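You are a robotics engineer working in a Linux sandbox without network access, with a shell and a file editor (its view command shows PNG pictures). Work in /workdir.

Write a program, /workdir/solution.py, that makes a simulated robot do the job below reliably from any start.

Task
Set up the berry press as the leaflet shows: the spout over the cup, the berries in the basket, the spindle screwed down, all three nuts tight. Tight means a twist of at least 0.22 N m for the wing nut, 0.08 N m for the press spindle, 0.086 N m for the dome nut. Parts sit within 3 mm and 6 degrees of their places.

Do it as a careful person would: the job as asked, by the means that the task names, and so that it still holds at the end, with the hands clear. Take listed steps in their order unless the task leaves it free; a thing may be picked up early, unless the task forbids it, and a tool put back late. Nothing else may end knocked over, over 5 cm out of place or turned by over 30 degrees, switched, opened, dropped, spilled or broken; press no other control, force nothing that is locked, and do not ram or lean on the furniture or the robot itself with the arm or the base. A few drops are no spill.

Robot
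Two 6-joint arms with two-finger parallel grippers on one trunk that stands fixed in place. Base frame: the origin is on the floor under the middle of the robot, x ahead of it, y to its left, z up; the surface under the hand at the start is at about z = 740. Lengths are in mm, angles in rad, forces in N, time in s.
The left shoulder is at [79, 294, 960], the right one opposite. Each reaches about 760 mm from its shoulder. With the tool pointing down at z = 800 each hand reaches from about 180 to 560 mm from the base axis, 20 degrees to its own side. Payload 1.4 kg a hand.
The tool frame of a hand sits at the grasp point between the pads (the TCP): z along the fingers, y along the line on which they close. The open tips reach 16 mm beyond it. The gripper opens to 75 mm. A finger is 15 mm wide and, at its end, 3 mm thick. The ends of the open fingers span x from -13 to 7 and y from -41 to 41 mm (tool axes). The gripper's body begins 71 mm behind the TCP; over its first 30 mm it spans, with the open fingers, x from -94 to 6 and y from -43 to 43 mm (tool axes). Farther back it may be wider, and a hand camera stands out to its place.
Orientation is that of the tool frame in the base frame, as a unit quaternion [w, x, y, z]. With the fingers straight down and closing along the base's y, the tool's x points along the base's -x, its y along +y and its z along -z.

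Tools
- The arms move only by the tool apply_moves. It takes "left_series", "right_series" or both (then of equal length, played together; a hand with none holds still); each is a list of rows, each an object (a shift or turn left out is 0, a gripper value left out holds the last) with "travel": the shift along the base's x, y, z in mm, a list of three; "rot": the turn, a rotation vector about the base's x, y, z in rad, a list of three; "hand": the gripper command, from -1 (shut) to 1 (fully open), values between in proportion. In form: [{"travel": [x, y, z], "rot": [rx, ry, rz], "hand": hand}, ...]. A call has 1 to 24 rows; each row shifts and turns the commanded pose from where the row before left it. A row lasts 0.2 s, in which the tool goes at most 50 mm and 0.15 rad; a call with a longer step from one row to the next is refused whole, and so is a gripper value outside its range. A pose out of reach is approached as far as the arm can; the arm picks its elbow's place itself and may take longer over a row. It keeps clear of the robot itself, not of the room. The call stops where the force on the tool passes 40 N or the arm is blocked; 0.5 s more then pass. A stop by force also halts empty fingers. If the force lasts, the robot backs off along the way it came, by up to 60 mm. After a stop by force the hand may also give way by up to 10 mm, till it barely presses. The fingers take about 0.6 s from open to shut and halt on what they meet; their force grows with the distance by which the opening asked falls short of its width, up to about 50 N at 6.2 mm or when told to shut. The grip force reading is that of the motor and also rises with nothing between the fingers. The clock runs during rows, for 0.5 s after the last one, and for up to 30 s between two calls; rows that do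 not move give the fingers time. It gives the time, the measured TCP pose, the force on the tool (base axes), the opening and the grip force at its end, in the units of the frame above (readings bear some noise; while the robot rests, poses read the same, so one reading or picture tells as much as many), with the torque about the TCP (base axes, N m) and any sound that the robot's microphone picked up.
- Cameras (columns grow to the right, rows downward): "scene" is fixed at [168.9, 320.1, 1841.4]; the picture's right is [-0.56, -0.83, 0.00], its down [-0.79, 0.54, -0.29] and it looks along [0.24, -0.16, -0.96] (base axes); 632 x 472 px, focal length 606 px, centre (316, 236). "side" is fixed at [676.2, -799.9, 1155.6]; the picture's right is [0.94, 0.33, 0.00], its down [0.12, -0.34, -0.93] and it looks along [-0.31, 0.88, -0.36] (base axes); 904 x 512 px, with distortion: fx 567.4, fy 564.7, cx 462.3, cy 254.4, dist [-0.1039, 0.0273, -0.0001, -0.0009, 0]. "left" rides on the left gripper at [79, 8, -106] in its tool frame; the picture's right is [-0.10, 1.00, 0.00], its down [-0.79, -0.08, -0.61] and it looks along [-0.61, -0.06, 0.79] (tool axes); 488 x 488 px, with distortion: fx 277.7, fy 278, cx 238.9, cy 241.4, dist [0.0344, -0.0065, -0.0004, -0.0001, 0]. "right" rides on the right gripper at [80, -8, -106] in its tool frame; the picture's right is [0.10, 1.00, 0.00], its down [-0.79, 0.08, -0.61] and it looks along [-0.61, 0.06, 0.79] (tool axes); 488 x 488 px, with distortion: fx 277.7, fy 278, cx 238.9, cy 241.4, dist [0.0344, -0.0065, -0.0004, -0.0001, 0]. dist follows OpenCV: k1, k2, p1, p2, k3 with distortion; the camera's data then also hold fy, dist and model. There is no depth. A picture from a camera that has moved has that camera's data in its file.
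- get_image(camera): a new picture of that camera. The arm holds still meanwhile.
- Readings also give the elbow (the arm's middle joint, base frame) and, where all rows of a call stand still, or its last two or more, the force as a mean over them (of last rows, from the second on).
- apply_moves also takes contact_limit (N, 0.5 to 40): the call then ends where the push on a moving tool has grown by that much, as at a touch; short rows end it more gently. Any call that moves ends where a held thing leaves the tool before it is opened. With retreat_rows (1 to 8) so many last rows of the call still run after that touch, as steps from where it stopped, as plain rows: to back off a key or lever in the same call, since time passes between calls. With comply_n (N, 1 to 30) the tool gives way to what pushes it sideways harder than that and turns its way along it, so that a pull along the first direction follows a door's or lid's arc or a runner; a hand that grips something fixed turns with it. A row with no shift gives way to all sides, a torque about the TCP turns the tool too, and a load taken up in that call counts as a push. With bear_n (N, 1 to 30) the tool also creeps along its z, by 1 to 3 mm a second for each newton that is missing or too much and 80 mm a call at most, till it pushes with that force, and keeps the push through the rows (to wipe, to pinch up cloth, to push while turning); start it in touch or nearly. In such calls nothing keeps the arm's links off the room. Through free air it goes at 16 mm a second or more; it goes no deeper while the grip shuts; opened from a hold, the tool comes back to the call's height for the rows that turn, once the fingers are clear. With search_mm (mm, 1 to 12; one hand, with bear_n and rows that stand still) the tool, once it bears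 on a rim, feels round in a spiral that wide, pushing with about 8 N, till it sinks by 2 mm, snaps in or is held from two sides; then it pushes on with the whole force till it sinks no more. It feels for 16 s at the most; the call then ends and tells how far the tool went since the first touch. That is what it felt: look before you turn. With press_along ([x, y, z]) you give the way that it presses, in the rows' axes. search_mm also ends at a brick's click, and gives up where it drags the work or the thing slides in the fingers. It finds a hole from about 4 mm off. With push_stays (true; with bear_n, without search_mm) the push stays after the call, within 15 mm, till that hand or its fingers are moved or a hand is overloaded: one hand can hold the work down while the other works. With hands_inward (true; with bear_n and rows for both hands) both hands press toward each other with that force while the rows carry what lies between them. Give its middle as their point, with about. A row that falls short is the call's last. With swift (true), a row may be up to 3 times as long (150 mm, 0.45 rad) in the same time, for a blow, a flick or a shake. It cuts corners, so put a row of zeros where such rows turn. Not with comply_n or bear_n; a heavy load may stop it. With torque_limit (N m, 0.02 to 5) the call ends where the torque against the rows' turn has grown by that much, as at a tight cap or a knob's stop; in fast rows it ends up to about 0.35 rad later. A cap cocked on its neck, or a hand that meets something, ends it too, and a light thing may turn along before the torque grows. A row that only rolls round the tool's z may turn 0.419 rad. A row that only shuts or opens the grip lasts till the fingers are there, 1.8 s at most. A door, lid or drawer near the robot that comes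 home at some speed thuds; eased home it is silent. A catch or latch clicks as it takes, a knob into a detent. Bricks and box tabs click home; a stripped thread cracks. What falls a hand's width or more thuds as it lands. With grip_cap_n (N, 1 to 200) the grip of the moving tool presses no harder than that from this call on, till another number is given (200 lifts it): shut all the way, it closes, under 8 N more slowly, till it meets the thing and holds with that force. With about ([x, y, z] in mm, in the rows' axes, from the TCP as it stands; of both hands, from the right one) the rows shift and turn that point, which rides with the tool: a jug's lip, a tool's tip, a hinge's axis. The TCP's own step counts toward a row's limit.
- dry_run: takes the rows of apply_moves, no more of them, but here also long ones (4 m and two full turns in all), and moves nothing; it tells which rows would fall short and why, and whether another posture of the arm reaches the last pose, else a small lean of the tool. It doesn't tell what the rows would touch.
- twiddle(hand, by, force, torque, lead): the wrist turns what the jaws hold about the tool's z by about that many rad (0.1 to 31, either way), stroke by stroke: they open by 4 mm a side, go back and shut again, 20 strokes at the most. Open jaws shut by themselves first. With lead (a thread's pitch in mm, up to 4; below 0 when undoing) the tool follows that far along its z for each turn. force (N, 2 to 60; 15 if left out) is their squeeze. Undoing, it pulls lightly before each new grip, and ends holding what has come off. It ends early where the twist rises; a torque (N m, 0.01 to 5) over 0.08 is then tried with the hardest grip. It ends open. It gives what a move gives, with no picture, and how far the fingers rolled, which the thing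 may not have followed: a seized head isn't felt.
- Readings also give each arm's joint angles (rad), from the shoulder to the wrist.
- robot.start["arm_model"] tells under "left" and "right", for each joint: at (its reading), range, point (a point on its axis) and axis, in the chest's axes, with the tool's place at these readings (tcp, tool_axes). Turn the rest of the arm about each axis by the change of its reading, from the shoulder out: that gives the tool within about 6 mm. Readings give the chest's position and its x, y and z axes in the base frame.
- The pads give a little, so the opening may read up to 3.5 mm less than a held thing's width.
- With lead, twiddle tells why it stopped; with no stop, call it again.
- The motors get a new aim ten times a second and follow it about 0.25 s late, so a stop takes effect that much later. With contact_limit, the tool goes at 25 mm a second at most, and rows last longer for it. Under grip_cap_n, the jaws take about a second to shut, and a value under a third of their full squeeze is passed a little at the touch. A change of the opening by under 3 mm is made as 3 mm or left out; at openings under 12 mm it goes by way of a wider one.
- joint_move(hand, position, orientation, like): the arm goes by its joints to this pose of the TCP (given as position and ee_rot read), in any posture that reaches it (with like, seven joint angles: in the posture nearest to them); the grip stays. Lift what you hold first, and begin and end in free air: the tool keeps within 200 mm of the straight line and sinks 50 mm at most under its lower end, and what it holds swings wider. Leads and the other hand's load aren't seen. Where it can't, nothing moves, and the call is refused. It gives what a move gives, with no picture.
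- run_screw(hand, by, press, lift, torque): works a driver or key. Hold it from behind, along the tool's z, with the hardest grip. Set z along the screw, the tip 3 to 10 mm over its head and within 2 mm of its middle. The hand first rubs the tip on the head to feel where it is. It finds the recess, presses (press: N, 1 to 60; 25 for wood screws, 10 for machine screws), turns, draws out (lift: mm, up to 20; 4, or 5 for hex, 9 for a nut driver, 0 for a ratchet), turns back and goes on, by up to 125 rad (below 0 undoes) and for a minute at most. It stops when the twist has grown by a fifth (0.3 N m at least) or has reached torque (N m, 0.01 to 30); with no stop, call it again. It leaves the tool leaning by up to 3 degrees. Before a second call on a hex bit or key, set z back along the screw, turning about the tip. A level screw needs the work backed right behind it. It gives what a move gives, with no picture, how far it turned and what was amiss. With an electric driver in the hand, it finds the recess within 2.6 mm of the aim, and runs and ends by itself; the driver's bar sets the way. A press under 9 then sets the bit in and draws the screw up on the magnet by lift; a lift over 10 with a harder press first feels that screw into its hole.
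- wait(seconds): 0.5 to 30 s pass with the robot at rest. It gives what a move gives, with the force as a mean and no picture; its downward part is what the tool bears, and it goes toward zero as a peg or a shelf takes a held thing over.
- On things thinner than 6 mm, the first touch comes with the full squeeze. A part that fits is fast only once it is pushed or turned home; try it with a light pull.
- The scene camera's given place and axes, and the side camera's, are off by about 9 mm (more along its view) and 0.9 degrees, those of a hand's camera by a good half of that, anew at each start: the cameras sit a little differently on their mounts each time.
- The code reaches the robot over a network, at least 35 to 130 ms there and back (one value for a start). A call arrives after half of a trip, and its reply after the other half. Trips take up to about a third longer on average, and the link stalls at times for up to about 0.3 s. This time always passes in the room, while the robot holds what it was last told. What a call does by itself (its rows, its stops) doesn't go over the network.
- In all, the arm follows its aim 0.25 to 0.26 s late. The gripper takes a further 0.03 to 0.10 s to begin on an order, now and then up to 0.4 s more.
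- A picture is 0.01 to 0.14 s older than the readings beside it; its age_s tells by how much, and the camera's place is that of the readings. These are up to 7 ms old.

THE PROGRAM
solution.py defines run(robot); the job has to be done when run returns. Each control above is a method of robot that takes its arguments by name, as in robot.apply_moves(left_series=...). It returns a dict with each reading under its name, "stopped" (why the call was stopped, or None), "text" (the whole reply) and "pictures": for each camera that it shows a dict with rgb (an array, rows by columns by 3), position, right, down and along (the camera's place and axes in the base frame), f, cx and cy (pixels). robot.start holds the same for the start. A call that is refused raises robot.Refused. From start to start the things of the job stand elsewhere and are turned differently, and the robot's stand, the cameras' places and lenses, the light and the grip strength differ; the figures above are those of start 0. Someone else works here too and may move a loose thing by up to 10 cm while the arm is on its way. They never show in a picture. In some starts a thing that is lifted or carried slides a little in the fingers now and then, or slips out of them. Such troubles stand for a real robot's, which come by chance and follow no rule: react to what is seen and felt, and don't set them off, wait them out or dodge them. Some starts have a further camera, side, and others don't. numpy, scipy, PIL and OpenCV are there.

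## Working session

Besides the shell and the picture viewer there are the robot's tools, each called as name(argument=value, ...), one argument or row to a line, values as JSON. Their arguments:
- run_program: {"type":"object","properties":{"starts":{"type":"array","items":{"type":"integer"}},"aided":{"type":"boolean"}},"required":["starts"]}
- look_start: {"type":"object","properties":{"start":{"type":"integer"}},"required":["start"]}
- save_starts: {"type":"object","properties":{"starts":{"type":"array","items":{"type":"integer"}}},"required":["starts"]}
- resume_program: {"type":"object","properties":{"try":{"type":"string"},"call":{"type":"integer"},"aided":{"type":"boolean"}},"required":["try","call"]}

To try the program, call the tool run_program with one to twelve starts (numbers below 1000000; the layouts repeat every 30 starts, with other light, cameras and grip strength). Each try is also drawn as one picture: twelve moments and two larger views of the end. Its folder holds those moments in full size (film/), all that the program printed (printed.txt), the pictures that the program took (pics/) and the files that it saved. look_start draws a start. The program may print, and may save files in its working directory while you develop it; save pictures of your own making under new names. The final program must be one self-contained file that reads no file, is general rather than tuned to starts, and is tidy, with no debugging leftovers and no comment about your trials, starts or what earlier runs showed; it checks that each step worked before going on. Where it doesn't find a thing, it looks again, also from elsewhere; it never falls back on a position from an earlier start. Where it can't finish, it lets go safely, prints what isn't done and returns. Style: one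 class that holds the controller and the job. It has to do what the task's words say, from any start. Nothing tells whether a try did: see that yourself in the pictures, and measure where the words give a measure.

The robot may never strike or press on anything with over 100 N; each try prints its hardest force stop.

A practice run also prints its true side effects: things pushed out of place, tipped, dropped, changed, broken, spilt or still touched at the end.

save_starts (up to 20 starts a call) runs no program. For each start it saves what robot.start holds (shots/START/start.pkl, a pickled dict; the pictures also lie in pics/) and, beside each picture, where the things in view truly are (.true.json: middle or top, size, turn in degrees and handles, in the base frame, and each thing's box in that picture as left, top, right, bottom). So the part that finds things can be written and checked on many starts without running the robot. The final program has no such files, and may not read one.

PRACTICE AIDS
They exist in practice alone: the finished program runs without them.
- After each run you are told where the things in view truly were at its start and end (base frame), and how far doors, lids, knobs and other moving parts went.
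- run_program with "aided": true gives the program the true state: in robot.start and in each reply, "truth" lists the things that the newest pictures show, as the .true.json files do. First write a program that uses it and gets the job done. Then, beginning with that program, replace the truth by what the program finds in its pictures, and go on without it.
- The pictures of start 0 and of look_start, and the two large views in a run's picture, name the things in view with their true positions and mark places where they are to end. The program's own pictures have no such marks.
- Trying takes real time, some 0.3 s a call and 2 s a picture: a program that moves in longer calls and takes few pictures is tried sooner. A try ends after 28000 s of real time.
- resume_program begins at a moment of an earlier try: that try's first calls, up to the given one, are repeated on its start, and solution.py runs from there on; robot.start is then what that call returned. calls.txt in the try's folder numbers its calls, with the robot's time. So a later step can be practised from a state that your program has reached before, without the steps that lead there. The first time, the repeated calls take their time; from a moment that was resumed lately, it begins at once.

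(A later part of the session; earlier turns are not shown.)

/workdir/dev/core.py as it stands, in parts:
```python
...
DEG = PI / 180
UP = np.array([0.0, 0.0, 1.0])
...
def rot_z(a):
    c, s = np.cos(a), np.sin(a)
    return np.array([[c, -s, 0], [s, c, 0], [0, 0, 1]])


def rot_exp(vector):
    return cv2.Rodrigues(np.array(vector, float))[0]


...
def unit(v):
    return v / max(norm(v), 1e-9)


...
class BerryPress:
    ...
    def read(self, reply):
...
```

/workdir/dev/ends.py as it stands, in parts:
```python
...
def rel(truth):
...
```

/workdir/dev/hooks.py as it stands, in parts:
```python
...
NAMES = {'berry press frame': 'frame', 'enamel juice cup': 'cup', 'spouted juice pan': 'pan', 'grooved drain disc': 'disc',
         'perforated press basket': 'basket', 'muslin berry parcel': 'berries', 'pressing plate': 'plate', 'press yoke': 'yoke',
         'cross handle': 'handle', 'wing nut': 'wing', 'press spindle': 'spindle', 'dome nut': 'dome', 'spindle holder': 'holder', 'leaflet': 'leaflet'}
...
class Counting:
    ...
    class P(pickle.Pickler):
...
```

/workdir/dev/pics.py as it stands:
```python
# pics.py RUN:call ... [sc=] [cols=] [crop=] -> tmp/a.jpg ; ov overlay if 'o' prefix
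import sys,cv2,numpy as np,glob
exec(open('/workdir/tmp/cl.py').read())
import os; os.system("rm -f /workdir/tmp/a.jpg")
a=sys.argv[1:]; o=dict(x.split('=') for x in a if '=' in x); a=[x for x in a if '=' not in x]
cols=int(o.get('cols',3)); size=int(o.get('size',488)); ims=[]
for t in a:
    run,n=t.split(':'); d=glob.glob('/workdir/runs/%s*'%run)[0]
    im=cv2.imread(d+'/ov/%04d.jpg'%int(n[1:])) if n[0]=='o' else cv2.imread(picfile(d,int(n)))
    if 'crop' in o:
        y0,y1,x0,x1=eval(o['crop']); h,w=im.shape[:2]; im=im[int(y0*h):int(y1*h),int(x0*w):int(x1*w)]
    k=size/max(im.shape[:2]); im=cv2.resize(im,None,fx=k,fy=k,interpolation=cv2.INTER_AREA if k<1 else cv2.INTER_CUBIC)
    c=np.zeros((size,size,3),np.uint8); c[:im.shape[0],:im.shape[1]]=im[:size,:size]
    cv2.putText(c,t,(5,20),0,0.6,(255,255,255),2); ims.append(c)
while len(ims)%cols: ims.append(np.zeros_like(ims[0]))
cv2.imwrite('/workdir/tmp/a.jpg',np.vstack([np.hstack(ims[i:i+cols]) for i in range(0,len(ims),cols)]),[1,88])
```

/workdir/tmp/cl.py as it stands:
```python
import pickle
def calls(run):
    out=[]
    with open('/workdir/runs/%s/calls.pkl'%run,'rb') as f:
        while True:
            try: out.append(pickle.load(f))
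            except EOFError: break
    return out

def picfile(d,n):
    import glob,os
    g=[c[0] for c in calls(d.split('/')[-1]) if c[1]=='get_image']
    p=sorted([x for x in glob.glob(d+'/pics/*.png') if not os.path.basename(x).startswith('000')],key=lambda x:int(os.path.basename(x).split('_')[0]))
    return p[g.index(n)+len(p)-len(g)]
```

```bash
cd /workdir && cat > tmp/t83.py <<'EOF'
__name__='x'
exec(open('/workdir/dev/ends.py').read())
import re
rows={}
for d in sorted(glob.glob('/workdir/runs/049*')+glob.glob('/workdir/runs/05[02]*')):
    txt=open(d+'/out.txt').read()
    if 'CHECKPOINT plate_done' not in txt: continue
    C=calls(d.split('/')[-1]); ck={l[11:].split('_done')[0]:int(l.split(' call ')[1].split()[0]) for l in txt.split('\n') if l.startswith('CHECKPOINT') and '_done' in l}
    prev=np.zeros(3); line=''
    for k in ('cup','pan','disc','basket','plate'):
        c=[c for c in C if c[0]<=ck[k] and c[3].get('truth')][-1]; R=rel(c[3]['truth'])
        if k not in R: continue
        side=c[2]['camera']; w,*v=c[3][side+'_ee_rot'] if side+'_ee_rot' in c[3] else (None,)
        c2=[x for x in C if x[0]<=ck[k] and x[1]!='get_image'][-1]; w,*v=unit(np.array(c2[3][side+'_ee_rot'])); T=rot_exp(2*np.arctan2(norm(v),w)*unit(np.array(v)))
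        Fy=[t for t in c[3]['truth'] if NAMES.get(t['name'])=='frame'][0]['yaw']*DEG
        par={'disc':'pan','basket':'disc','plate':'basket'}.get(k)
        p=R[k][0]-(R[par][0] if par in R else 0)
        y=unit(T[:,1]*(1,1,0)); x=np.cross(y,UP)*(1 if np.cross(y,UP)@(T[:,0]+0*T[:,2])>0 else -1)
        b=rot_z(Fy)@p; P=c2[3][side+'_position']; br=np.arctan2(P[1]-300*(1 if side=='left' else -1),P[0]-60); u=rot_z(-br)@b
        rows.setdefault(k,[]).append((b@x,b@y,u[0],u[1]))
for k,v in rows.items(): print(k,len(v),'mean(tool x,y | radial,tang)',np.mean(v,0),'sd',np.std(v,0))
EOF
python3 tmp/t83.py; grep -n "SEAT \(pan\|disc\|basket\|plate\)" runs/052_start13[134]/out.txt; sed -n '/PLAN basket/,/basket_done/p' runs/052_start133/out.txt | cut -c1-160
```

```text
cup 34 mean(tool x,y | radial,tang) [ 0.41 -0.88 -0.89 -0.62] sd [1.1  0.92 0.99 0.91]
pan 34 mean(tool x,y | radial,tang) [ 0.36 -0.24 -0.24 -0.18] sd [0.65 0.59 0.71 0.61]
disc 34 mean(tool x,y | radial,tang) [ 0.24 -0.07 -0.25  0.01] sd [0.53 0.49 0.55 0.47]
basket 34 mean(tool x,y | radial,tang) [ 0.54  0.01 -0.61  0.04] sd [0.47 0.66 0.55 0.52]
plate 34 mean(tool x,y | radial,tang) [ 0.4  -0.24 -0.46 -0.21] sd [0.56 0.54 0.54 0.53]
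runs/052_start131/out.txt:154:   SEAT pan [-0.52 -1.18  0.3   0.19  0.   -8.01]
runs/052_start131/out.txt:160:   SEAT pan [-0.7  -0.89  0.45  0.49  0.   -7.57]
runs/052_start131/out.txt:191:   SEAT pan [-0.66 -0.62  0.6   0.05  0.    0.05]
runs/052_start131/out.txt:218:   SEAT disc [ 0.13  0.8  -0.41  0.07  0.   59.59]
runs/052_start131/out.txt:242:   SEAT basket [-1.25 -0.77 -0.1   0.11  0.   60.36]
runs/052_start131/out.txt:294:   SEAT plate [  0.01   0.09   1.01   0.9    0.   119.75]
runs/052_start133/out.txt:139:   SEAT pan [-1.04  0.48 -0.    0.27  0.   -0.68]
runs/052_start133/out.txt:165:   SEAT disc [ -0.02  -0.54  -0.16   0.12   0.   -74.96]
runs/052_start133/out.txt:200:   SEAT basket [   2.1     2.04   -0.14    0.35    0.   -149.95]
runs/052_start133/out.txt:266:   SEAT plate [ -0.07  -0.11   0.99   0.2    0.   -75.29]
runs/052_start134/out.txt:150:   SEAT pan [ 1.29 -0.38  0.58  0.1   0.   -1.85]
runs/052_start134/out.txt:176:   SEAT disc [ 0.47  0.66 -0.63  0.48  0.   74.81]
runs/052_start134/out.txt:247:   SEAT basket [-1.02 -0.42 -0.22  0.87  0.    0.23]
runs/052_start134/out.txt:308:   SEAT plate [  0.1    0.94   1.06   0.28   0.   105.25]
PLAN basket left last lean 25 25 [ 0.48  0.86  1.13  0.81  1.33 -0.54] 238.0
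   pinpoint [(4.9, array([0.64, 2.73, 0.  ])), (2.9, array([0.62, 2.67, 0.  ]))]
   see 0098 basket share 0.60 chi 2.0 [-0.27 -0.29 -1.23  0.29  0.16 -0.98] 
   land [ 1.77 -0.74  1.78]
   at grasp [-1.77  0.74 -1.78  0.17  0.01  0.17]
   gap 58.8 [-1.59 -0.07 -1.58  0.16  0.01  0.17] [ 0.9 -0.3 -0.2]
   vantage 240 240 [0. 0. 0.]
   hunt 0.55 0.56
   see 0103 frame share 0.55 chi 1.4 [ 0.59 -0.78  1.13 -0.27 -0.09  0.07] 
   hunt 0.55 0.56
   see 0104 frame share 0.55 chi 1.7 [ 0.73 -0.87  1.25 -0.3  -0.11  0.07] 
   see 0104 disc share 0.65 chi 0.0 [-0.13 -0.61 -0.14 -0.07 -0.01 -0.  ] 
   see 0104 basket share 0.57 chi 0.0 [ 0.27 -0.06  0.27  0.95 -0.07  0.  ] ERR [-0.25 -0.9  -0.5 ] tilt 0
   see 0104 basket share 0.55 chi 0.0 [ 0.21  0.34  0.05  0.15 -0.32  0.  ] ERR [-0.46 -0.03  0.48] tilt 0
   line up [ 0.99  2.9  -0.6  -1.03 -0.13  0.49]
   work in 0 0 [ 0.67 -2.07  8.5 ] [-0.68 -3.99  8.27 -0.19  0.15  0.09] entry 9.2 [-3.6  1.1  2.8]
   hunt 0.56 0.57
   see 0107 frame share 0.56 chi 1.8 [-0.09 -0.62 -0.33 -0.17 -0.1   0.16] 
   see 0107 disc share 0.79 chi 0.0 [ 0.53 -0.25  0.1   0.02 -0.01  0.  ] 
   see 0107 basket share 0.50 chi 0.0 [-0.35  0.06  0.89  1.4   0.56  0.  ] ERR [-0.38 -1.43  0.18] tilt 1
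   see 0107 basket share 0.58 chi 0.0 [-0.28  0.81  0.49 -0.11 -0.58 -0.  ] ERR [-0.29 -1.04 -0.45] tilt 1
   seen [-0.48 -4.01 10.43  0.15  0.76  0.01]
   work in 0 0 [0.17 0.85 6.45] [-1.61  0.66 -0.61  0.19  0.32 -0.06] entry 9.2 [-1.3  1.4 -0.3]
   hunt 0.59 0.60
   see 0112 frame share 0.59 chi 1.9 [-0.1  -0.53 -0.12 -0.17 -0.14  0.16] 
   see 0112 basket share 0.51 chi 0.0 [-0.23  0.12  0.96  1.41  0.42  0.  ] ERR [ 0.48 -1.26  0.3 ] tilt 0
   see 0112 basket share 0.55 chi 0.0 [-0.13  0.57  0.56 -0.21 -0.73  0.  ] ERR [ 0.6  -1.1  -0.34] tilt 0
   seen [-1.71  1.14  0.52  0.21  0.23 -0.08]
   hunt 0.57 0.58
   see 0115 frame share 0.57 chi 0.5 [-0.   -0.3   0.01 -0.17 -0.   -0.01] 
   see 0115 basket share 0.62 chi 0.0 [-1.99  2.14 -0.15  0.34  0.05  0.  ] ERR [ 0.3  -0.53 -0.34] tilt 0
   askew 0.62 0.61 [-0.06  0.45  0.29  0.1  -0.08 -0.  ]
   SEAT basket [   2.1     2.04   -0.14    0.35    0.   -149.95]
CHECKPOINT basket_done call 115 t 280.4
```

```bash
cd /workdir && cat > tmp/t84.py <<'EOF'
__name__='x'
exec(open('/workdir/dev/ends.py').read())
for d in sorted(glob.glob('/workdir/runs/05[02]*')):
    txt=open(d+'/out.txt').read()
    if 'CHECKPOINT plate_done' not in txt: continue
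    C=calls(d.split('/')[-1]); ck={l[11:].split('_done')[0]:int(l.split(' call ')[1].split()[0]) for l in txt.split('\n') if l.startswith('CHECKPOINT') and '_done' in l}
    s=''
    for c in C:
        if ck['basket']<c[0]<=ck['plate'] and c[3].get('truth') and c[1]=='get_image':
            R=rel(c[3]['truth'])
            if 'berries' in R and 'basket' in R:
                t=[t for t in c[3]['truth'] if NAMES.get(t['name'])=='berries'][0]
                x='(%4.1f %4.1f z%3.0f t%d) '%(*(R['berries'][0]-R['basket'][0])[:2],R['berries'][0][2],t['tilt'])
                if not s.endswith(x): s+=x
    print(d[-3:],s[:200],t['size'])
EOF
python3 tmp/t84.py
```

```text
114 ( 1.8 -3.1 z152 t1) (-0.9  1.1 z153 t1) ( 0.0  0.0 z128 t1) (-3.1 -1.8 z 87 t0) (-2.1 -1.9 z 87 t0)  [48.0, 47.0, 42.0]
116 (-1.0  1.0 z154 t0) ( 0.0  1.0 z128 t1) ( 0.0  0.0 z 87 t0)  [48.0, 47.0, 42.0]
117 (-2.1  1.9 z154 t1) (-2.0  0.9 z126 t1) (-0.1  3.0 z 87 t0) (-0.1  3.0 z 87 t1) (-0.1  3.0 z 87 t0)  [48.0, 47.0, 42.0]
118 ( 1.6 -1.6 z152 t2) ( 2.5 -1.9 z128 t3) ( 0.3 -2.2 z 87 t0) (-0.6 -1.9 z 87 t0)  [48.0, 47.0, 42.0]
119 ( 1.2 -0.7 z153 t1) (-0.1 -3.2 z123 t1) (-1.6 -1.5 z 87 t0) (-1.9 -0.6 z 87 t0)  [48.0, 47.0, 42.0]
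120 (-0.1 -3.2 z158 t0) (-0.3 -0.9 z126 t1) (-1.6 -1.5 z 87 t0) ( 0.3 -2.2 z 87 t0)  [48.0, 47.0, 42.0]
121 (-1.6 -4.7 z159 t0) (-1.4 -3.3 z128 t0) (-1.1 -1.9 z 87 t0) (-1.9 -2.5 z 87 t0)  [48.0, 47.0, 42.0]
122 (-0.2 -4.1 z155 t1) ( 0.6 -2.9 z127 t1) (-2.9 -0.6 z 87 t0) (-2.9 -0.6 z 87 t1) (-2.9 -0.6 z 87 t0)  [48.0, 47.0, 42.0]
123 ( 1.1 -0.9 z154 t1) (-1.1  0.9 z124 t1) (-1.1  0.9 z 87 t0) (-1.1  1.9 z 87 t0)  [48.0, 47.0, 42.0]
124 ( 1.7  1.4 z159 t1) ( 0.4 -2.0 z128 t0) ( 0.4 -2.0 z 87 t0) ( 0.4 -2.0 z 87 t1) ( 0.4 -2.0 z 87 t0)  [48.0, 47.0, 42.0]
125 (-1.0  0.3 z156 t1) (-1.7  1.5 z125 t1) (-1.4  2.4 z 87 t0) (-1.4  2.4 z 87 t1) (-1.4  2.4 z 87 t0)  [48.0, 47.0, 42.0]
126 (-3.2  0.2 z154 t1) (-2.9 -0.8 z128 t1) (-2.2  0.4 z 87 t0) (-3.2  0.2 z 87 t0)  [48.0, 47.0, 42.0]
127 (-0.9  0.5 z154 t1) (-0.9  0.5 z153 t1) (-0.3  1.4 z124 t1) ( 0.2  2.2 z 87 t0)  [48.0, 47.0, 42.0]
128 (-5.2 -2.1 z152 t1) (-1.7 -1.5 z157 t1) ( 0.0  0.0 z126 t1) ( 2.1  2.4 z 87 t0) ( 3.0  2.0 z 87 t0)  [48.0, 47.0, 42.0]
129 (-0.1  1.0 z152 t1) (-1.1  0.9 z126 t1) (-1.7 -3.2 z 87 t0) (-0.8 -2.1 z 87 t1) (-0.8 -2.1 z 87 t0)  [48.0, 47.0, 42.0]
130 (-0.6  2.9 z161 t1) (-2.2  0.6 z154 t0) (-1.2  0.8 z126 t1) (-1.4  1.7 z 87 t0) (-1.2  0.8 z 87 t0)  [48.0, 47.0, 42.0]
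131 (-1.0 -2.0 z158 t1) (-0.9 -3.0 z123 t1) (-1.9 -3.0 z 87 t0) (-1.9 -3.0 z 87 t1) (-1.9 -3.0 z 87 t0)  [48.0, 47.0, 42.0]
132 (-0.5 -0.9 z154 t0) ( 0.4 -1.3 z125 t1) (-0.9 -1.8 z 87 t0) (-0.0 -2.2 z 87 t0)  [48.0, 47.0, 42.0]
133 ( 0.0  2.0 z154 t1) (-1.0  2.0 z125 t0) ( 3.0  3.0 z 87 t0) ( 2.0  3.0 z 87 t0)  [48.0, 47.0, 42.0]
134 ( 4.5 -7.7 z154 t0) (-2.6 -5.2 z156 t0) (-1.8 -3.1 z125 t1) ( 0.2 -3.0 z 87 t0) ( 0.1 -2.0 z 87 t1) (-0.8 -3.1 z 87 t0)  [48.0, 47.0, 42.0]
144 ( 1.9 -2.1 z153 t1) ( 2.9 -2.2 z124 t1) ( 1.9 -2.1 z 87 t0)  [48.0, 47.0, 42.0]
145 (-0.8  0.6 z154 t1) ( 0.5  2.2 z124 t1) ( 0.5  2.2 z 87 t0) ( 1.4  0.1 z 87 t0)  [48.0, 47.0, 42.0]
```

```bash
cd /workdir && cat > tmp/t85.py <<'EOF'
__name__='x'
exec(open('/workdir/dev/ends.py').read())
for d in sorted(glob.glob('/workdir/runs/052*')):
    txt=open(d+'/out.txt').read()
    C=calls(d.split('/')[-1]); ck={l[11:].split('_done')[0]:int(l.split(' call ')[1].split()[0]) for l in txt.split('\n') if l.startswith('CHECKPOINT') and '_done' in l}
    s=''
    for k,n in ck.items():
        R=[r for r in (rel(c[3]['truth']) for c in C if c[0]<=n and c[3].get('truth')) if 'pan' in r]
        if R: s+='%s %+.0f '%(k[:3],R[-1]['pan'][1])
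    print(d[-3:],s,[l.split()[-1] for l in txt.split('\n') if 'SEAT pan' in l])
EOF
python3 tmp/t85.py; sed -n '/PLAN cup/,/cup_done/p' runs/052_start126/out.txt | cut -c1-170 | grep -v hunt
```

```text
126 pan +0 dis +1 bas +1 ber +1 pla +1 yok +0 win +0 win +0 spi +0 han +0 dom +0  ['0.32]']
127 pan +1 dis +1 bas +1 ber +1 pla +1 yok +1 win +1 win +1 spi +1 han +1 dom +1  ['0.06]']
128 pan +2 dis +2 bas +2 ber +2 pla +2 yok +3 win +3 win +3 spi +3 han +3 dom +3  ['2.37]']
129 pan +2 dis +2 bas +2 ber +2 pla +2 yok +2 win +2 win +2 spi +2 han +2 dom +2  ['2.17]']
130 pan +2 dis +2 bas +2 ber +2 pla +2 yok +2 win +2 win +2 spi +2 han +2 dom +2  ['1.51]']
131 pan +0 dis -1 bas +0 ber +0 pla +0 yok -1 win -1 win -1 spi -1 han -1 dom -1  ['-8.01]', '-7.57]', '0.05]']
132 pan +0 dis +4 bas +4 ber +4 pla +4 yok +4 win +4 win +4 spi +4 han +4 dom +4  ['-0.48]']
133 pan +0 dis +0 bas +0 ber +0 pla +0 yok +0 win +0 win +0 spi +0 han +0 dom +0  ['-0.68]']
134 pan -1 dis -1 bas -1 ber -1 pla -1 yok -2 win -2 win -2 spi -2 han -2 dom -2  ['-1.85]']
144 pan +0 dis +0 bas +0 ber +0 pla +0 yok +1 win +1 win +1 spi +1 han +1 dom +1  ['0.45]']
145 pan +0 dis +0 bas +0 ber +0 pla +0 yok +0 win +0 win +0 spi +0 han +0 dom +0  ['0.19]']
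155 pan +0 dis +0  ['0.66]']
PLAN cup left last lean 35 35 [ 0.52  1.1   0.99  0.66  1.02 -0.99] 118.4
   pinpoint [(6.3, array([ 1.03, -1.35,  0.  ])), (4.3, array([ 1.04, -1.36,  0.  ]))]
   see 0038 cup share 0.78 chi 0.2 [ 0.07 -0.04  0.6  -0.04 -0.1  -0.04] 
   land [ 0.66 -0.63  0.55]
   at grasp [-0.66  0.63 -0.55  0.12 -0.12  0.04]
   gap 45.2 [-0.25  0.43 -0.17 -0.01 -0.23 -0.12] [-0.5  0.1  0.5]
   vantage 35 103 [-30.31  17.5   25.  ]
   see 0044 frame share 0.73 chi 4.1 [-0.8  -1.58 -0.17 -0.46  0.3  -0.21] 
   poor sight
   see 0046 cup share 0.90 chi 0.0 [ 0.04  0.18  0.5  -0.21 -0.1   0.  ] ERR [ 1.68 -1.04  0.57] tilt 0
   see 0046 cup share 0.90 chi 0.0 [-0.07  0.53  0.38 -0.29 -0.08  0.  ] ERR [ 1.59 -1.87  0.45] tilt 0
   line up [ 0.92 -1.06  0.24  0.22  0.43  0.15]
   work in 0 0 [ 1.   -0.48  0.6 ] [-1.68 -1.11 -0.9  -0.03  0.34  0.2 ] entry 3.5 [-1.3  0.6  2.8]
   poor sight
   see 0049 cup share 0.56 chi 0.0 [-0.04  0.18 -0.43  0.19  0.12  0.  ] ERR [ 0.86 -2.22 -2.53] tilt 1
   see 0049 cup share 0.81 chi 0.0 [ 0.13 -0.02  0.57  0.57 -1.57  0.  ] ERR [  0.79 -14.53  -1.54] tilt 1
   SLID [  0.4  -12.02   0.57   0.57  -1.57   0.  ]
   seen [ -2.01 -13.64  -0.63   0.74  -1.13   0.2 ]
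   work in 0 0 [-2.39  0.18  4.69] [-5.33 -1.51  2.37  0.33  1.25 -0.56] entry 3.5 [-0.1  0.7  4.1]
   poor sight
   see 0054 cup share 0.67 chi 0.0 [ 0.13 -0.04 -0.24  0.47  0.06  0.  ] ERR [  1.22 -13.59  -0.61] tilt 2
   see 0054 cup share 0.65 chi 0.0 [ 0.02  0.02  0.13 -0.51 -1.14  0.  ] ERR [  0.72 -19.57   2.98] tilt 2
   seen [-5.17 -1.75  2.26  0.81  1.32 -0.55]
   work in 2.5 0 [ 1.64 -6.26  3.2 ] [-0.27 -8.17  1.81 -0.72 -0.43  0.  ] entry 3.5 [-3.7  2.4  2. ]
   poor sight
   see 0059 cup share 0.66 chi 0.0 [ 0.01  0.29 -1.07  0.61 -0.04  0.  ] ERR [  1.26 -14.5   -2.72] tilt 4
   seen [-0.46 -8.41 -0.22 -0.59 -0.54 -0.01]
   sink 0.39081246877151443 [-3.1  1.5  1.6]
   work in -2.5 0 [-1.23  1.24  5.81] [-8.43 -5.65  0.39 -0.63  1.72 -0.42] entry 3.5 [-3.1  1.5  1.6]
   poor sight
   see 0066 cup share 0.56 chi 0.0 [-0.01  0.24 -1.24  0.67  0.12 -0.  ] ERR [ -0.02 -15.72  -2.26] tilt 5
   see 0066 cup share 0.38 chi 0.0 [ 0.01 -0.03 -0.34  0.37 -0.52  0.  ] ERR [ -0.22 -23.48   4.2 ] tilt 5
   seen [-8.33 -5.72  0.24 -0.57  1.88 -0.39]
   work in 0 2 [ 5.27 -2.7   4.37] [ 2.71 -6.08  0.33 -0.82 -0.74 -0.97] entry 3.5 [-0.6  0.4  2. ]
   poor sight
   see 0071 cup share 0.76 chi 0.0 [ 0.04  0.26 -1.38  0.39 -0.11 -0.  ] ERR [  1.14 -14.13  -2.23] tilt 4
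   see 0071 cup share 0.86 chi 0.0 [-0.04  0.01  0.77  1.49 -0.17 -0.  ] ERR [  1.03 -15.52  -0.93] tilt 4
   seen [ 2.61 -5.93  0.11 -1.09 -0.96 -1.  ]
   work in 0 -2 [-1.24 -0.82  4.37] [-5.83 -1.67  0.33  0.04  0.95 -0.05] entry 3.5 [-3.7  1.7  3. ]
   poor sight
   see 0076 cup share 0.38 chi 0.0 [ 0.03  0.03 -0.36 -0.1   0.17 -0.  ] ERR [  1.86 -14.71  -2.31] tilt 6
   see 0076 cup share 0.64 chi 0.0 [-0.01 -0.09  0.52  1.39 -1.87 -0.  ] ERR [  1.13 -13.68   3.73] tilt 6
   SLID [-0.1   2.42  5.71  4.38 -1.82 -0.1 ]
   seen [-6.58 -0.81  8.44  4.03 -0.76 -0.1 ]
   work in 0 0 [-1.49 -1.73 11.52] [-7.32 -4.15  6.21 -0.15  1.67 -0.59] entry 3.5 [ 4.1 -1.7  5.7]
   poor sight
   see 0081 cup share 0.56 chi 0.0 [-0.31 -0.29  0.23  0.14 -0.71  0.  ] ERR [  0.73 -13.36   5.8 ] tilt 4
   see 0081 cup share 0.53 chi 0.0 [ 0.01  0.02 -0.76 -0.21  0.21  0.  ] ERR [  1.45 -22.56  -1.63] tilt 4
   seen [-7.8  -2.43 11.43 -0.01  0.96 -0.59]
   sink -0.29346828469124375 [ 2.6 -1.4  5.4]
   work in 5 0 [ 3.1  -7.6   6.35] [  0.29 -14.16  -0.29  -1.23  -0.9   -0.86] entry 3.5 [ 2.6 -1.4  5.4]
   poor sight
   seen [  0.36 -11.25   6.71  -1.23  -0.9   -0.86]
   work in -5 0 [ 2.6  -4.99  9.9 ] [ -0.06 -10.33   4.27  -1.69  -1.65  -2.05] entry 3.5 [ 0.  -0.9  0.6]
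   poor sight
   seen [-0.03 -9.    7.48 -1.69 -1.65 -2.05]
   work in 2.5 2.2 [ 7.05 -6.54  9.05] [  5.82 -10.48   4.25  -1.43  -1.21  -0.82] entry 3.5 [ 1.2 -0.6  3.2]
   poor sight
   seen [ 5.86 -8.83  8.23 -1.43 -1.21 -0.82]
   work in 2.5 -2.2 [-3.13 -2.18 10.61] [-8.75 -4.51  5.96  0.06  1.24 -0.52] entry 3.5 [-3.8  0.   2.1]
   poor sight
   see 0103 cup share 0.53 chi 0.0 [0.02 0.21 1.   0.35 0.27 0.  ] ERR [  1.47 -13.03   5.8 ] tilt 7
   see 0103 cup share 0.59 chi 0.0 [-0.01  0.06  0.41 -1.57  0.05  0.  ] ERR [  1.5  -21.01  -0.05] tilt 7
   seen [-8.11 -2.1  11.5   0.27  2.22 -0.52]
   work in -2.5 2.2 [-1.6  -1.35 10.14] [-7.14 -3.38  5.68 -0.48  1.71 -0.99] entry 3.5 [-4.2  0.4  3. ]
   poor sight
   see 0108 cup share 0.50 chi 0.0 [ 0.01 -0.16 -0.19  0.36 -0.14 -0.  ] ERR [  1.28 -13.8    4.  ] tilt 6
   see 0108 cup share 0.56 chi 0.0 [ 0.07  0.05  0.37 -0.14  0.16 -0.  ] ERR [  1.55 -20.6   -1.1 ] tilt 6
   seen [-7.15 -0.86 11.5  -0.47  1.31 -0.99]
   work in -2.5 -2.2 [-3.71 -0.88  7.44] [-7.95 -4.76  3.25 -0.68  0.77 -0.77] entry 3.5 [-4.8  1.4  2.3]
   poor sight
   see 0113 cup share 0.48 chi 0.0 [ 0.01  0.05  0.65 -0.16 -0.34  0.  ] ERR [  0.55 -13.43   4.62] tilt 5
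   seen [-7.95 -1.5  10.96 -1.2   0.56 -0.78]
Trouble: the cup does not go in
   see 0117 cup share 0.18 chi 0.0 [ 0.15 -0.12  0.53 -0.02  0.45 -0.  ] ERR [  9.73 -15.83   6.55] tilt 6
   see 0117 cup share 0.58 chi 0.0 [ 0.12 -0.05 -0.57  0.11  2.04  0.  ] ERR [ 2.48 -8.14  2.24] tilt 6
   SLID [-8.21  8.25 -3.72  2.22  4.16 -0.22]
   put [ 5.01 -5.19  4.   -0.99 -1.3   0.  ] [-0.1  0.7  3.8]
PLAN cup right last lean 25 25 [ 0.49  1.04  1.09  0.66  1.34 -0.48] 275.1
   pinpoint [(9.4, array([0.89, 8.06, 0.  ])), (7.3, array([0.74, 7.93, 0.  ]))]
   see 0129 cup share 0.79 chi 1.4 [-0.31 -0.27  1.07  0.28 -0.32  0.18] 
   land [ 1.63 -0.54  0.68]
   at grasp [-1.63  0.54 -0.68  0.09  0.06 -0.12]
   gap 44.6 [-1.53  0.44 -0.48  0.09  0.06 -0.12] [1.1 0.  0.3]
   vantage 198 198 [0. 0. 0.]
   see 0135 frame share 0.72 chi 1.7 [ 0.59 -0.96 -0.47  0.12  0.18 -0.2 ] 
   see 0136 frame share 0.72 chi 1.0 [ 0.41 -0.61 -0.23  0.11  0.14 -0.12] 
   see 0136 cup share 0.83 chi 0.0 [ 0.15  0.47  0.03  0.68 -0.05 -0.  ] ERR [2.15 0.29 0.79] tilt 0
   see 0136 cup share 0.84 chi 0.0 [ 0.13  0.45  0.06  0.71 -0.05 -0.  ] ERR [2.13 0.27 0.81] tilt 0
   line up [ 0.46 -1.16  0.06 -0.53  0.38 -0.28]
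   sink 3.8783439103876844 [5.  1.8 3.5]
   work in 0 0 [0.48 0.6  1.19] [ 0.74 -3.34  3.88 -0.1   0.01 -0.45] entry 3.5 [5.  1.8 3.5]
   see 0141 frame share 0.72 chi 0.6 [-0.02 -0.33  0.21  0.02  0.07 -0.18] 
   see 0141 cup share 0.79 chi 0.0 [-0.06  0.36  0.24  0.4   0.39  0.  ] ERR [2.68 1.44 0.94] tilt 2
   see 0141 cup share 0.79 chi 0.0 [-0.08  0.34  0.25  0.42  0.41  0.  ] ERR [2.67 1.42 0.95] tilt 2
   seen [ 1.2  -3.51  3.68 -0.31  0.51 -0.37]
   sink 0.3453243423150525 [-5.8 -2.7  2.8]
   work in 0 0 [0.53 1.49 0.59] [ 1.01 -0.41  0.35  0.01  0.12 -0.09] entry 3.5 [-5.8 -2.7  2.8]
   see 0147 frame share 0.70 chi 0.6 [ 0.37 -0.35 -0.25  0.01 -0.04 -0.19] 
   see 0147 cup share 0.75 chi 0.0 [-0.06  0.4   0.31  0.68  0.27  0.  ] ERR [2.27 0.55 1.31] tilt 1
   see 0147 cup share 0.76 chi 0.0 [-0.07  0.39  0.33  0.72  0.27  0.  ] ERR [2.26 0.53 1.34] tilt 1
   seen [ 0.7  -0.5   0.99  0.29  0.09 -0.05]
   see 0150 frame share 0.72 chi 1.4 [-0.37  1.49  1.05  0.16  0.06  0.11] 
   see 0150 cup share 0.84 chi 0.0 [ 0.57 -0.52  0.85  0.88 -0.18 -0.  ] ERR [2.07 1.23 1.15] tilt 0
   SEAT cup [ 0.67 -0.37  0.85  0.9   0.   44.78]
CHECKPOINT cup_done call 150 t 324.4
```

```bash
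cd /workdir && python3 dev/pics.py 052_start126:o46 052_start126:o49 052_start126:49 052_start126:o54 size=700 cols=2; sed -n '/PLAN disc/,/disc_done/p' runs/052_start132/out.txt | cut -c1-170 | grep -v hunt
```

```text
PLAN disc left last lean 15 15 [-0.11  0.48  1.93  0.59  1.59  0.09] 361.5
   pinpoint [(5.8, array([11.6 , -0.89,  0.  ])), (3.8, array([11.52, -0.8 ,  0.  ]))]
   see 0178 disc share 0.70 chi 0.1 [-0.05  0.08  0.26 -0.07 -0.09  0.  ] 
   pinpoint [(6.1, array([ 0.26, -0.27,  0.  ])), (4.0, array([ 0.22, -0.23,  0.  ]))]
   see 0180 disc share 0.68 chi 0.0 [-0.13  0.11 -0.08 -0.01 -0.    0.01] 
   touch [-1.01  0.66  1.71]
   at grasp [-0.04 -0.41  0.    0.02  0.27 -0.27]
   gap 50.0 [-0.16 -0.62 -0.    0.02  0.27 -0.27] [ 1.2 -0.6  1.2]
   vantage 291 291 [0. 0. 0.]
   see 0185 frame share 0.74 chi 2.4 [ 1.95  2.01 -0.07  0.33 -0.14 -0.27] 
   see 0186 frame share 0.74 chi 1.4 [ 1.11  1.25  0.25  0.27 -0.12  0.05] 
   spout 0.40 3.2
   see 0186 pan share 0.69 chi 0.0 [ 0.82 -0.03  0.38 -0.06  0.03  4.08] 
   see 0186 disc share 0.82 chi 0.0 [ 0.39 -0.06 -0.57 -0.13 -0.52  0.  ] ERR [ 1.66  0.12 -0.24] tilt 0
   see 0186 disc share 0.82 chi 0.0 [-0.16 -0.21  0.09 -0.13 -0.78 -0.  ] ERR [ 2.27  0.19 -0.78] tilt 0
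   line up [ 3.6  -1.05  0.94  0.12  0.03 -0.59]
   work in 0 0 [-0.08 -0.85  3.03] [-1.13 -1.04 -0.67  0.07  0.35 -0.18] entry 6.8 [2.  0.6 0.8]
   see 0189 frame share 0.73 chi 2.6 [ 0.15  0.14 -0.74  0.28  0.12 -0.07] 
   spout 0.38 3.2
   see 0189 pan share 0.68 chi 0.0 [-1.06  0.06  0.31  0.02 -0.1   4.15] 
   see 0189 disc share 0.79 chi 0.0 [ 0.27 -0.06 -0.53 -0.11 -0.32 -0.  ] ERR [ 1.34 -0.08  0.21] tilt 0
   see 0189 disc share 0.79 chi 0.0 [-0.26 -0.18  0.1  -0.14 -0.59  0.  ] ERR [ 1.97  0.01 -0.36] tilt 0
   seen [ 0.22 -0.2   0.33  0.06  0.34 -0.07]
   see 0192 frame share 0.74 chi 2.2 [ 0.02  0.38 -0.04  0.36 -0.06 -0.12] 
   see 0192 disc share 0.82 chi 0.0 [ 0.2  -0.13 -0.46 -0.05  0.13  0.  ] ERR [ 1.41 -0.01 -0.56] tilt 0
   SEAT disc [  0.2    0.13  -0.46   0.14   0.   104.88]
CHECKPOINT disc_done call 192 t 391.6
```

View /workdir/tmp/a.jpg

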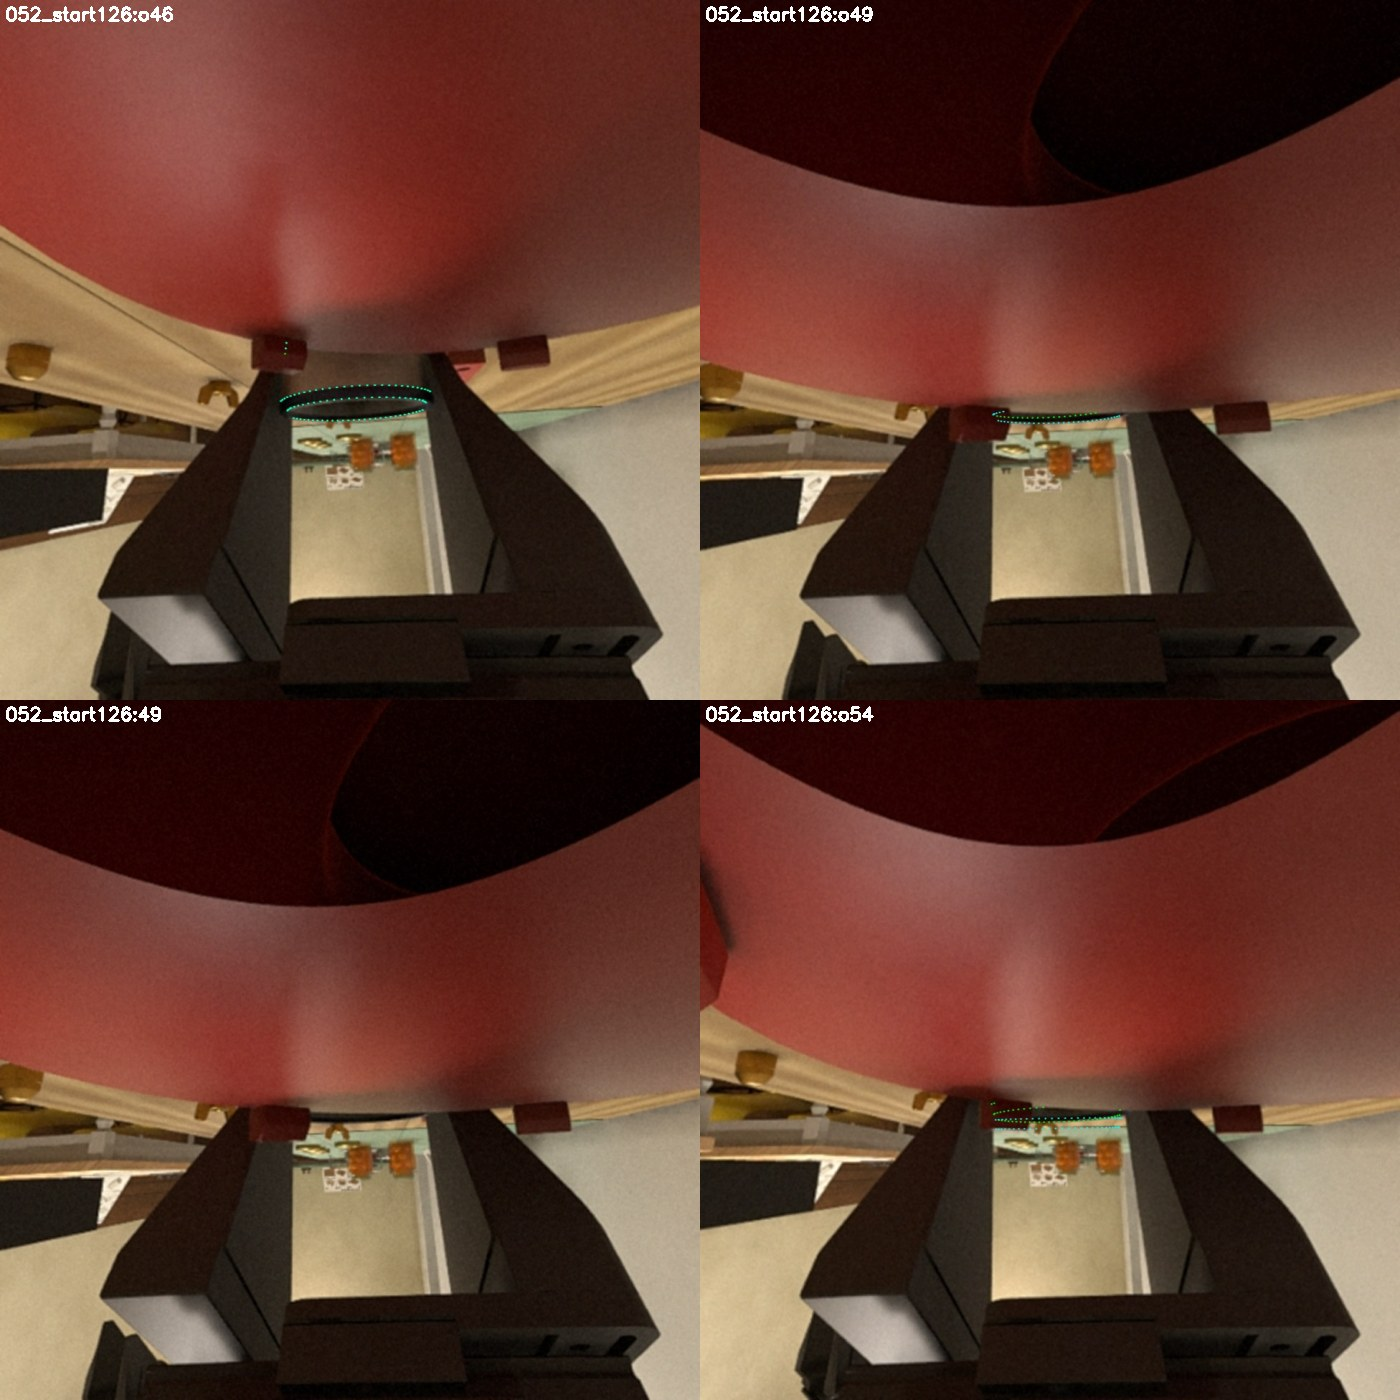

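```bash
cd /workdir && sed -n '/PLAN yoke/,/yoke_done/p' runs/052_start133/out.txt | cut -c1-170 | grep -v "hunt\|frame share" | head -75
```

```text
PLAN yoke right last lean 42 42 [ 0.87  0.84  1.04  0.54  1.36 -0.22] 437.5
   pinpoint [(6.0, array([-1.27,  0.32, -0.01])), (4.0, array([-1.56,  0.37, -0.01])), (-10.3, array([38.99, 22.69, -1.26]))]
   see 0207 yoke share 0.68 chi 4.1 [-1.07  0.06 -2.69 -0.03  0.15 -0.01] 
   touch [ 0.72  0.03 -0.6 ]
   at grasp [ 1.23 -0.76  0.81 -0.15 -0.3  -0.13]
   gap 24.0 [ 1.03 -1.05  1.51 -0.19 -0.3  -0.03] [ 1.2  0.1 -0.1]
   vantage 24 140 [-60.   0.   0.]
   find frame 3.1 frame same [415.21 183.41]
   find leaflet 2.0 leaflet same [758.42 233.04]
   find handle 2.1 handle same [ 674.87 -172.52]
   find holder 0.6 holder same [ 480.27 -151.23]
   find dome 1.8 dome same [ 284.39 -190.71]
   find wing 1.2 wing 1 same [ 493.43 -233.95]
   find spindle 0.5 spindle  [ 344.55 -299.8 ]
LOOK left [ 203.4   275.33 1050.1 ] 487.3 {'frame': 1.5}
   find frame 2.4 frame same [434.86 164.74]
   find holder 1.9 holder same [ 493.62 -168.6 ]
   see 0221 holder share 0.80 chi 0.2 [-0.1   0.63 -1.17  0.08  0.07 -0.  ] 
   find wing 3.2 wing 2 same [407.08  -1.27]
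   see 0221 wing 2 share 0.68 chi 0.2 [ 0.8   0.66 -0.14  0.04 -0.02 -0.38] 
   find wing 1.5 wing 1 same [ 505.59 -249.38]
   see 0221 wing 1 share 0.59 chi 0.2 [-0.51  0.7  -1.16  0.08  0.07  0.34] 
   vantage 24 140 [-60.   0.   0.]
   poor sight
   see 0227 yoke share 0.63 chi 0.0 [ 0.2   0.19  0.89  0.21 -0.56 -0.08] ERR [ 3.93 -1.69  3.77] tilt 1
   see 0227 yoke share 0.64 chi 0.0 [-0.21 -0.93  1.01  0.21 -0.73 -0.1 ] ERR [ 3.95 -1.7   3.88] tilt 1
   line up [ 0.41  0.93  0.96 -0.19  0.56  0.34]
   work in 0 0 [ 1.4   3.01 33.72] [ 3.17  5.27 32.86  1.36 -1.22  0.44] entry 27.900000000000006 [ 5.2  5.2 -0.8]
   poor sight
   see 0230 yoke share 0.54 chi 0.0 [ 1.22  3.02  0.7  -0.08 -0.22 -0.71] ERR [4.56 2.61 3.56] tilt 0
   see 0230 yoke share 0.67 chi 0.0 [-0.37 -1.15 -0.11 -0.6  -0.2  -0.1 ] ERR [ 3.43 -0.35  3.95] tilt 0
   seen [ 4.25  8.22 32.62  1.06 -0.9  -0.18]
   sink -1.5845356674331015 [1.5 1.4 0. ]
   work in 0 0 [ 3.2   3.16 28.92] [ 5.17  4.12 -1.58  0.5  -0.66 -0.22] entry 27.900000000000006 [1.5 1.4 0. ]
   see 0236 yoke share 0.61 chi 0.0 [ 0.1   0.14  0.77  0.14 -0.31 -0.08] ERR [ 3.85 -0.03  3.12] tilt 0
   see 0236 yoke share 0.63 chi 0.0 [-0.44 -0.9   1.12  0.4  -0.33 -0.01] ERR [ 3.75 -0.    3.47] tilt 0
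   seen [ 3.52 -0.31  3.26  0.73 -0.74  0.41]
   sink 5.349440318643133 [ 5.1  6.3 -0.4]
   sink 4.469195645663262 [ 5.2  5.4 -0.7]
   work in 2.5 0 [ 0.96  2.28 33.14] [ 1.67  1.58  4.47 -1.41  0.54  0.48] entry 27.900000000000006 [ 5.2  5.4 -0.7]
   see 0245 yoke share 0.51 chi 0.0 [ 1.15  2.63  0.39 -0.43 -0.1  -0.78] ERR [1.9  3.18 3.8 ] tilt 0
   see 0245 yoke share 0.69 chi 0.0 [ 0.07 -0.31 -0.29 -0.73 -0.16 -0.13] ERR [0.96 0.66 4.52] tilt 0
   SLID [ 0.42  0.55  1.1   2.05 -1.27 -0.13]
   seen [ 1.69  1.4   4.68  0.5  -0.42  0.42]
   sink 4.038789927848143 [-1.6 -1.5 -1.1]
   sink 3.942568134323892 [ 0.3 -0.6 -1.1]
   work in -2.5 0 [ 2.01 -0.6  23.41] [ 1.77  1.48  3.94 -0.19  0.48  0.35] entry 27.900000000000006 [ 0.3 -0.6 -1.1]
   see 0254 yoke share 0.63 chi 0.0 [-0.08 -0.93  0.12  0.57 -0.05  0.25] ERR [ 0.86 -0.37  3.84] tilt 1
   see 0254 yoke share 0.61 chi 0.0 [ 0.08  0.12 -0.39 -0.01 -0.23 -0.01] ERR [3.65 7.47 2.13] tilt 1
   seen [1.68 0.38 4.03 0.38 0.43 0.6 ]
   work in 0 2 [-0.2   1.2  34.73] [ 1.07 -2.05 30.6   0.26 -0.65 -0.56] entry 27.900000000000006 [ 4.4  5.5 -0.1]
   poor sight
   see 0259 yoke share 0.67 chi 0.0 [ 0.12 -0.2   0.03 -0.41  0.07 -0.13] ERR [ 3.66 -0.9   4.34] tilt 2
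   see 0259 yoke share 0.67 chi 0.0 [-0.34 -1.29  0.03 -0.42  0.04 -0.14] ERR [ 3.67 -0.89  4.33] tilt 2
   seen [ 1.29 -1.03 30.56 -0.72 -0.52 -0.94]
   work in 0 -2 [ 4.59  2.29 31.  ] [ 5.54  3.96 30.46  1.19 -0.94  0.24] entry 27.900000000000006 [ 3.7  5.3 -0.6]
   poor sight
   see 0264 yoke share 0.66 chi 0.0 [-0.13 -0.2   0.03 -1.01  0.5   0.  ] ERR [ 3.34 -1.32  4.01] tilt 0
   see 0264 yoke share 0.45 chi 0.0 [ 0.27 -0.74 -0.15 -0.16  0.23 -0.42] ERR [7.57 7.7  1.23] tilt 0
   seen [ 5.11  3.3  33.18  0.58 -0.51  0.38]
   sink -0.2709621197773231 [ 5.3  6.  -0.8]
   work in 0 0 [ 3.17  0.56 23.28] [ 2.61  2.82 -0.27 -0.53  0.38  0.35] entry 27.900000000000006 [ 5.3  6.  -0.8]
   see 0271 yoke share 0.69 chi 0.0 [ 0.08  0.02  0.06  0.11 -0.15 -0.07] ERR [2.27 0.34 4.78] tilt 1
   see 0271 yoke share 0.69 chi 0.0 [ 0.09  0.03  0.07  0.11 -0.19 -0.07] ERR [2.27 0.35 4.79] tilt 1
   seen [ 2.    1.09  4.94  0.59 -0.27  0.28]
   work in 5 0 [ 4.71  8.28 33.35] [ 4.09 10.89 32.81  1.27 -1.12  0.2 ] entry 27.900000000000006 [-0.8 -1.5 -2.8]
   poor sight
   see 0276 yoke share 0.67 chi 0.0 [ 0.23  0.39  0.02 -0.58  0.2  -0.07] ERR [1.53 0.83 3.64] tilt 0
   see 0276 yoke share 0.67 chi 0.0 [-0.63 -1.71 -0.   -0.53  0.32 -0.08] ERR [1.59 0.96 3.62] tilt 0
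   seen [ 4.34 11.45 32.81  0.58 -0.77  0.2 ]
   work in -5 0 [ 0.42 -2.07 28.38] [ 2.33 -1.61 28.55  1.1  -0.58  0.12] entry 27.900000000000006 [6.4 7.7 1.3]
   poor sight
   see 0281 yoke share 0.67 chi 0.0 [ 0.18  0.31  0.01 -1.04  0.14 -0.02] ERR [ 4.04 -0.75  4.36] tilt 0
   see 0281 yoke share 0.51 chi 0.0 [ 0.38 -0.19  0.03  0.06  0.13 -0.37] ERR [ 4.1  -1.76  1.78] tilt 0
   seen [ 1.69 -3.07 33.49  0.64 -0.64  0.17]
```

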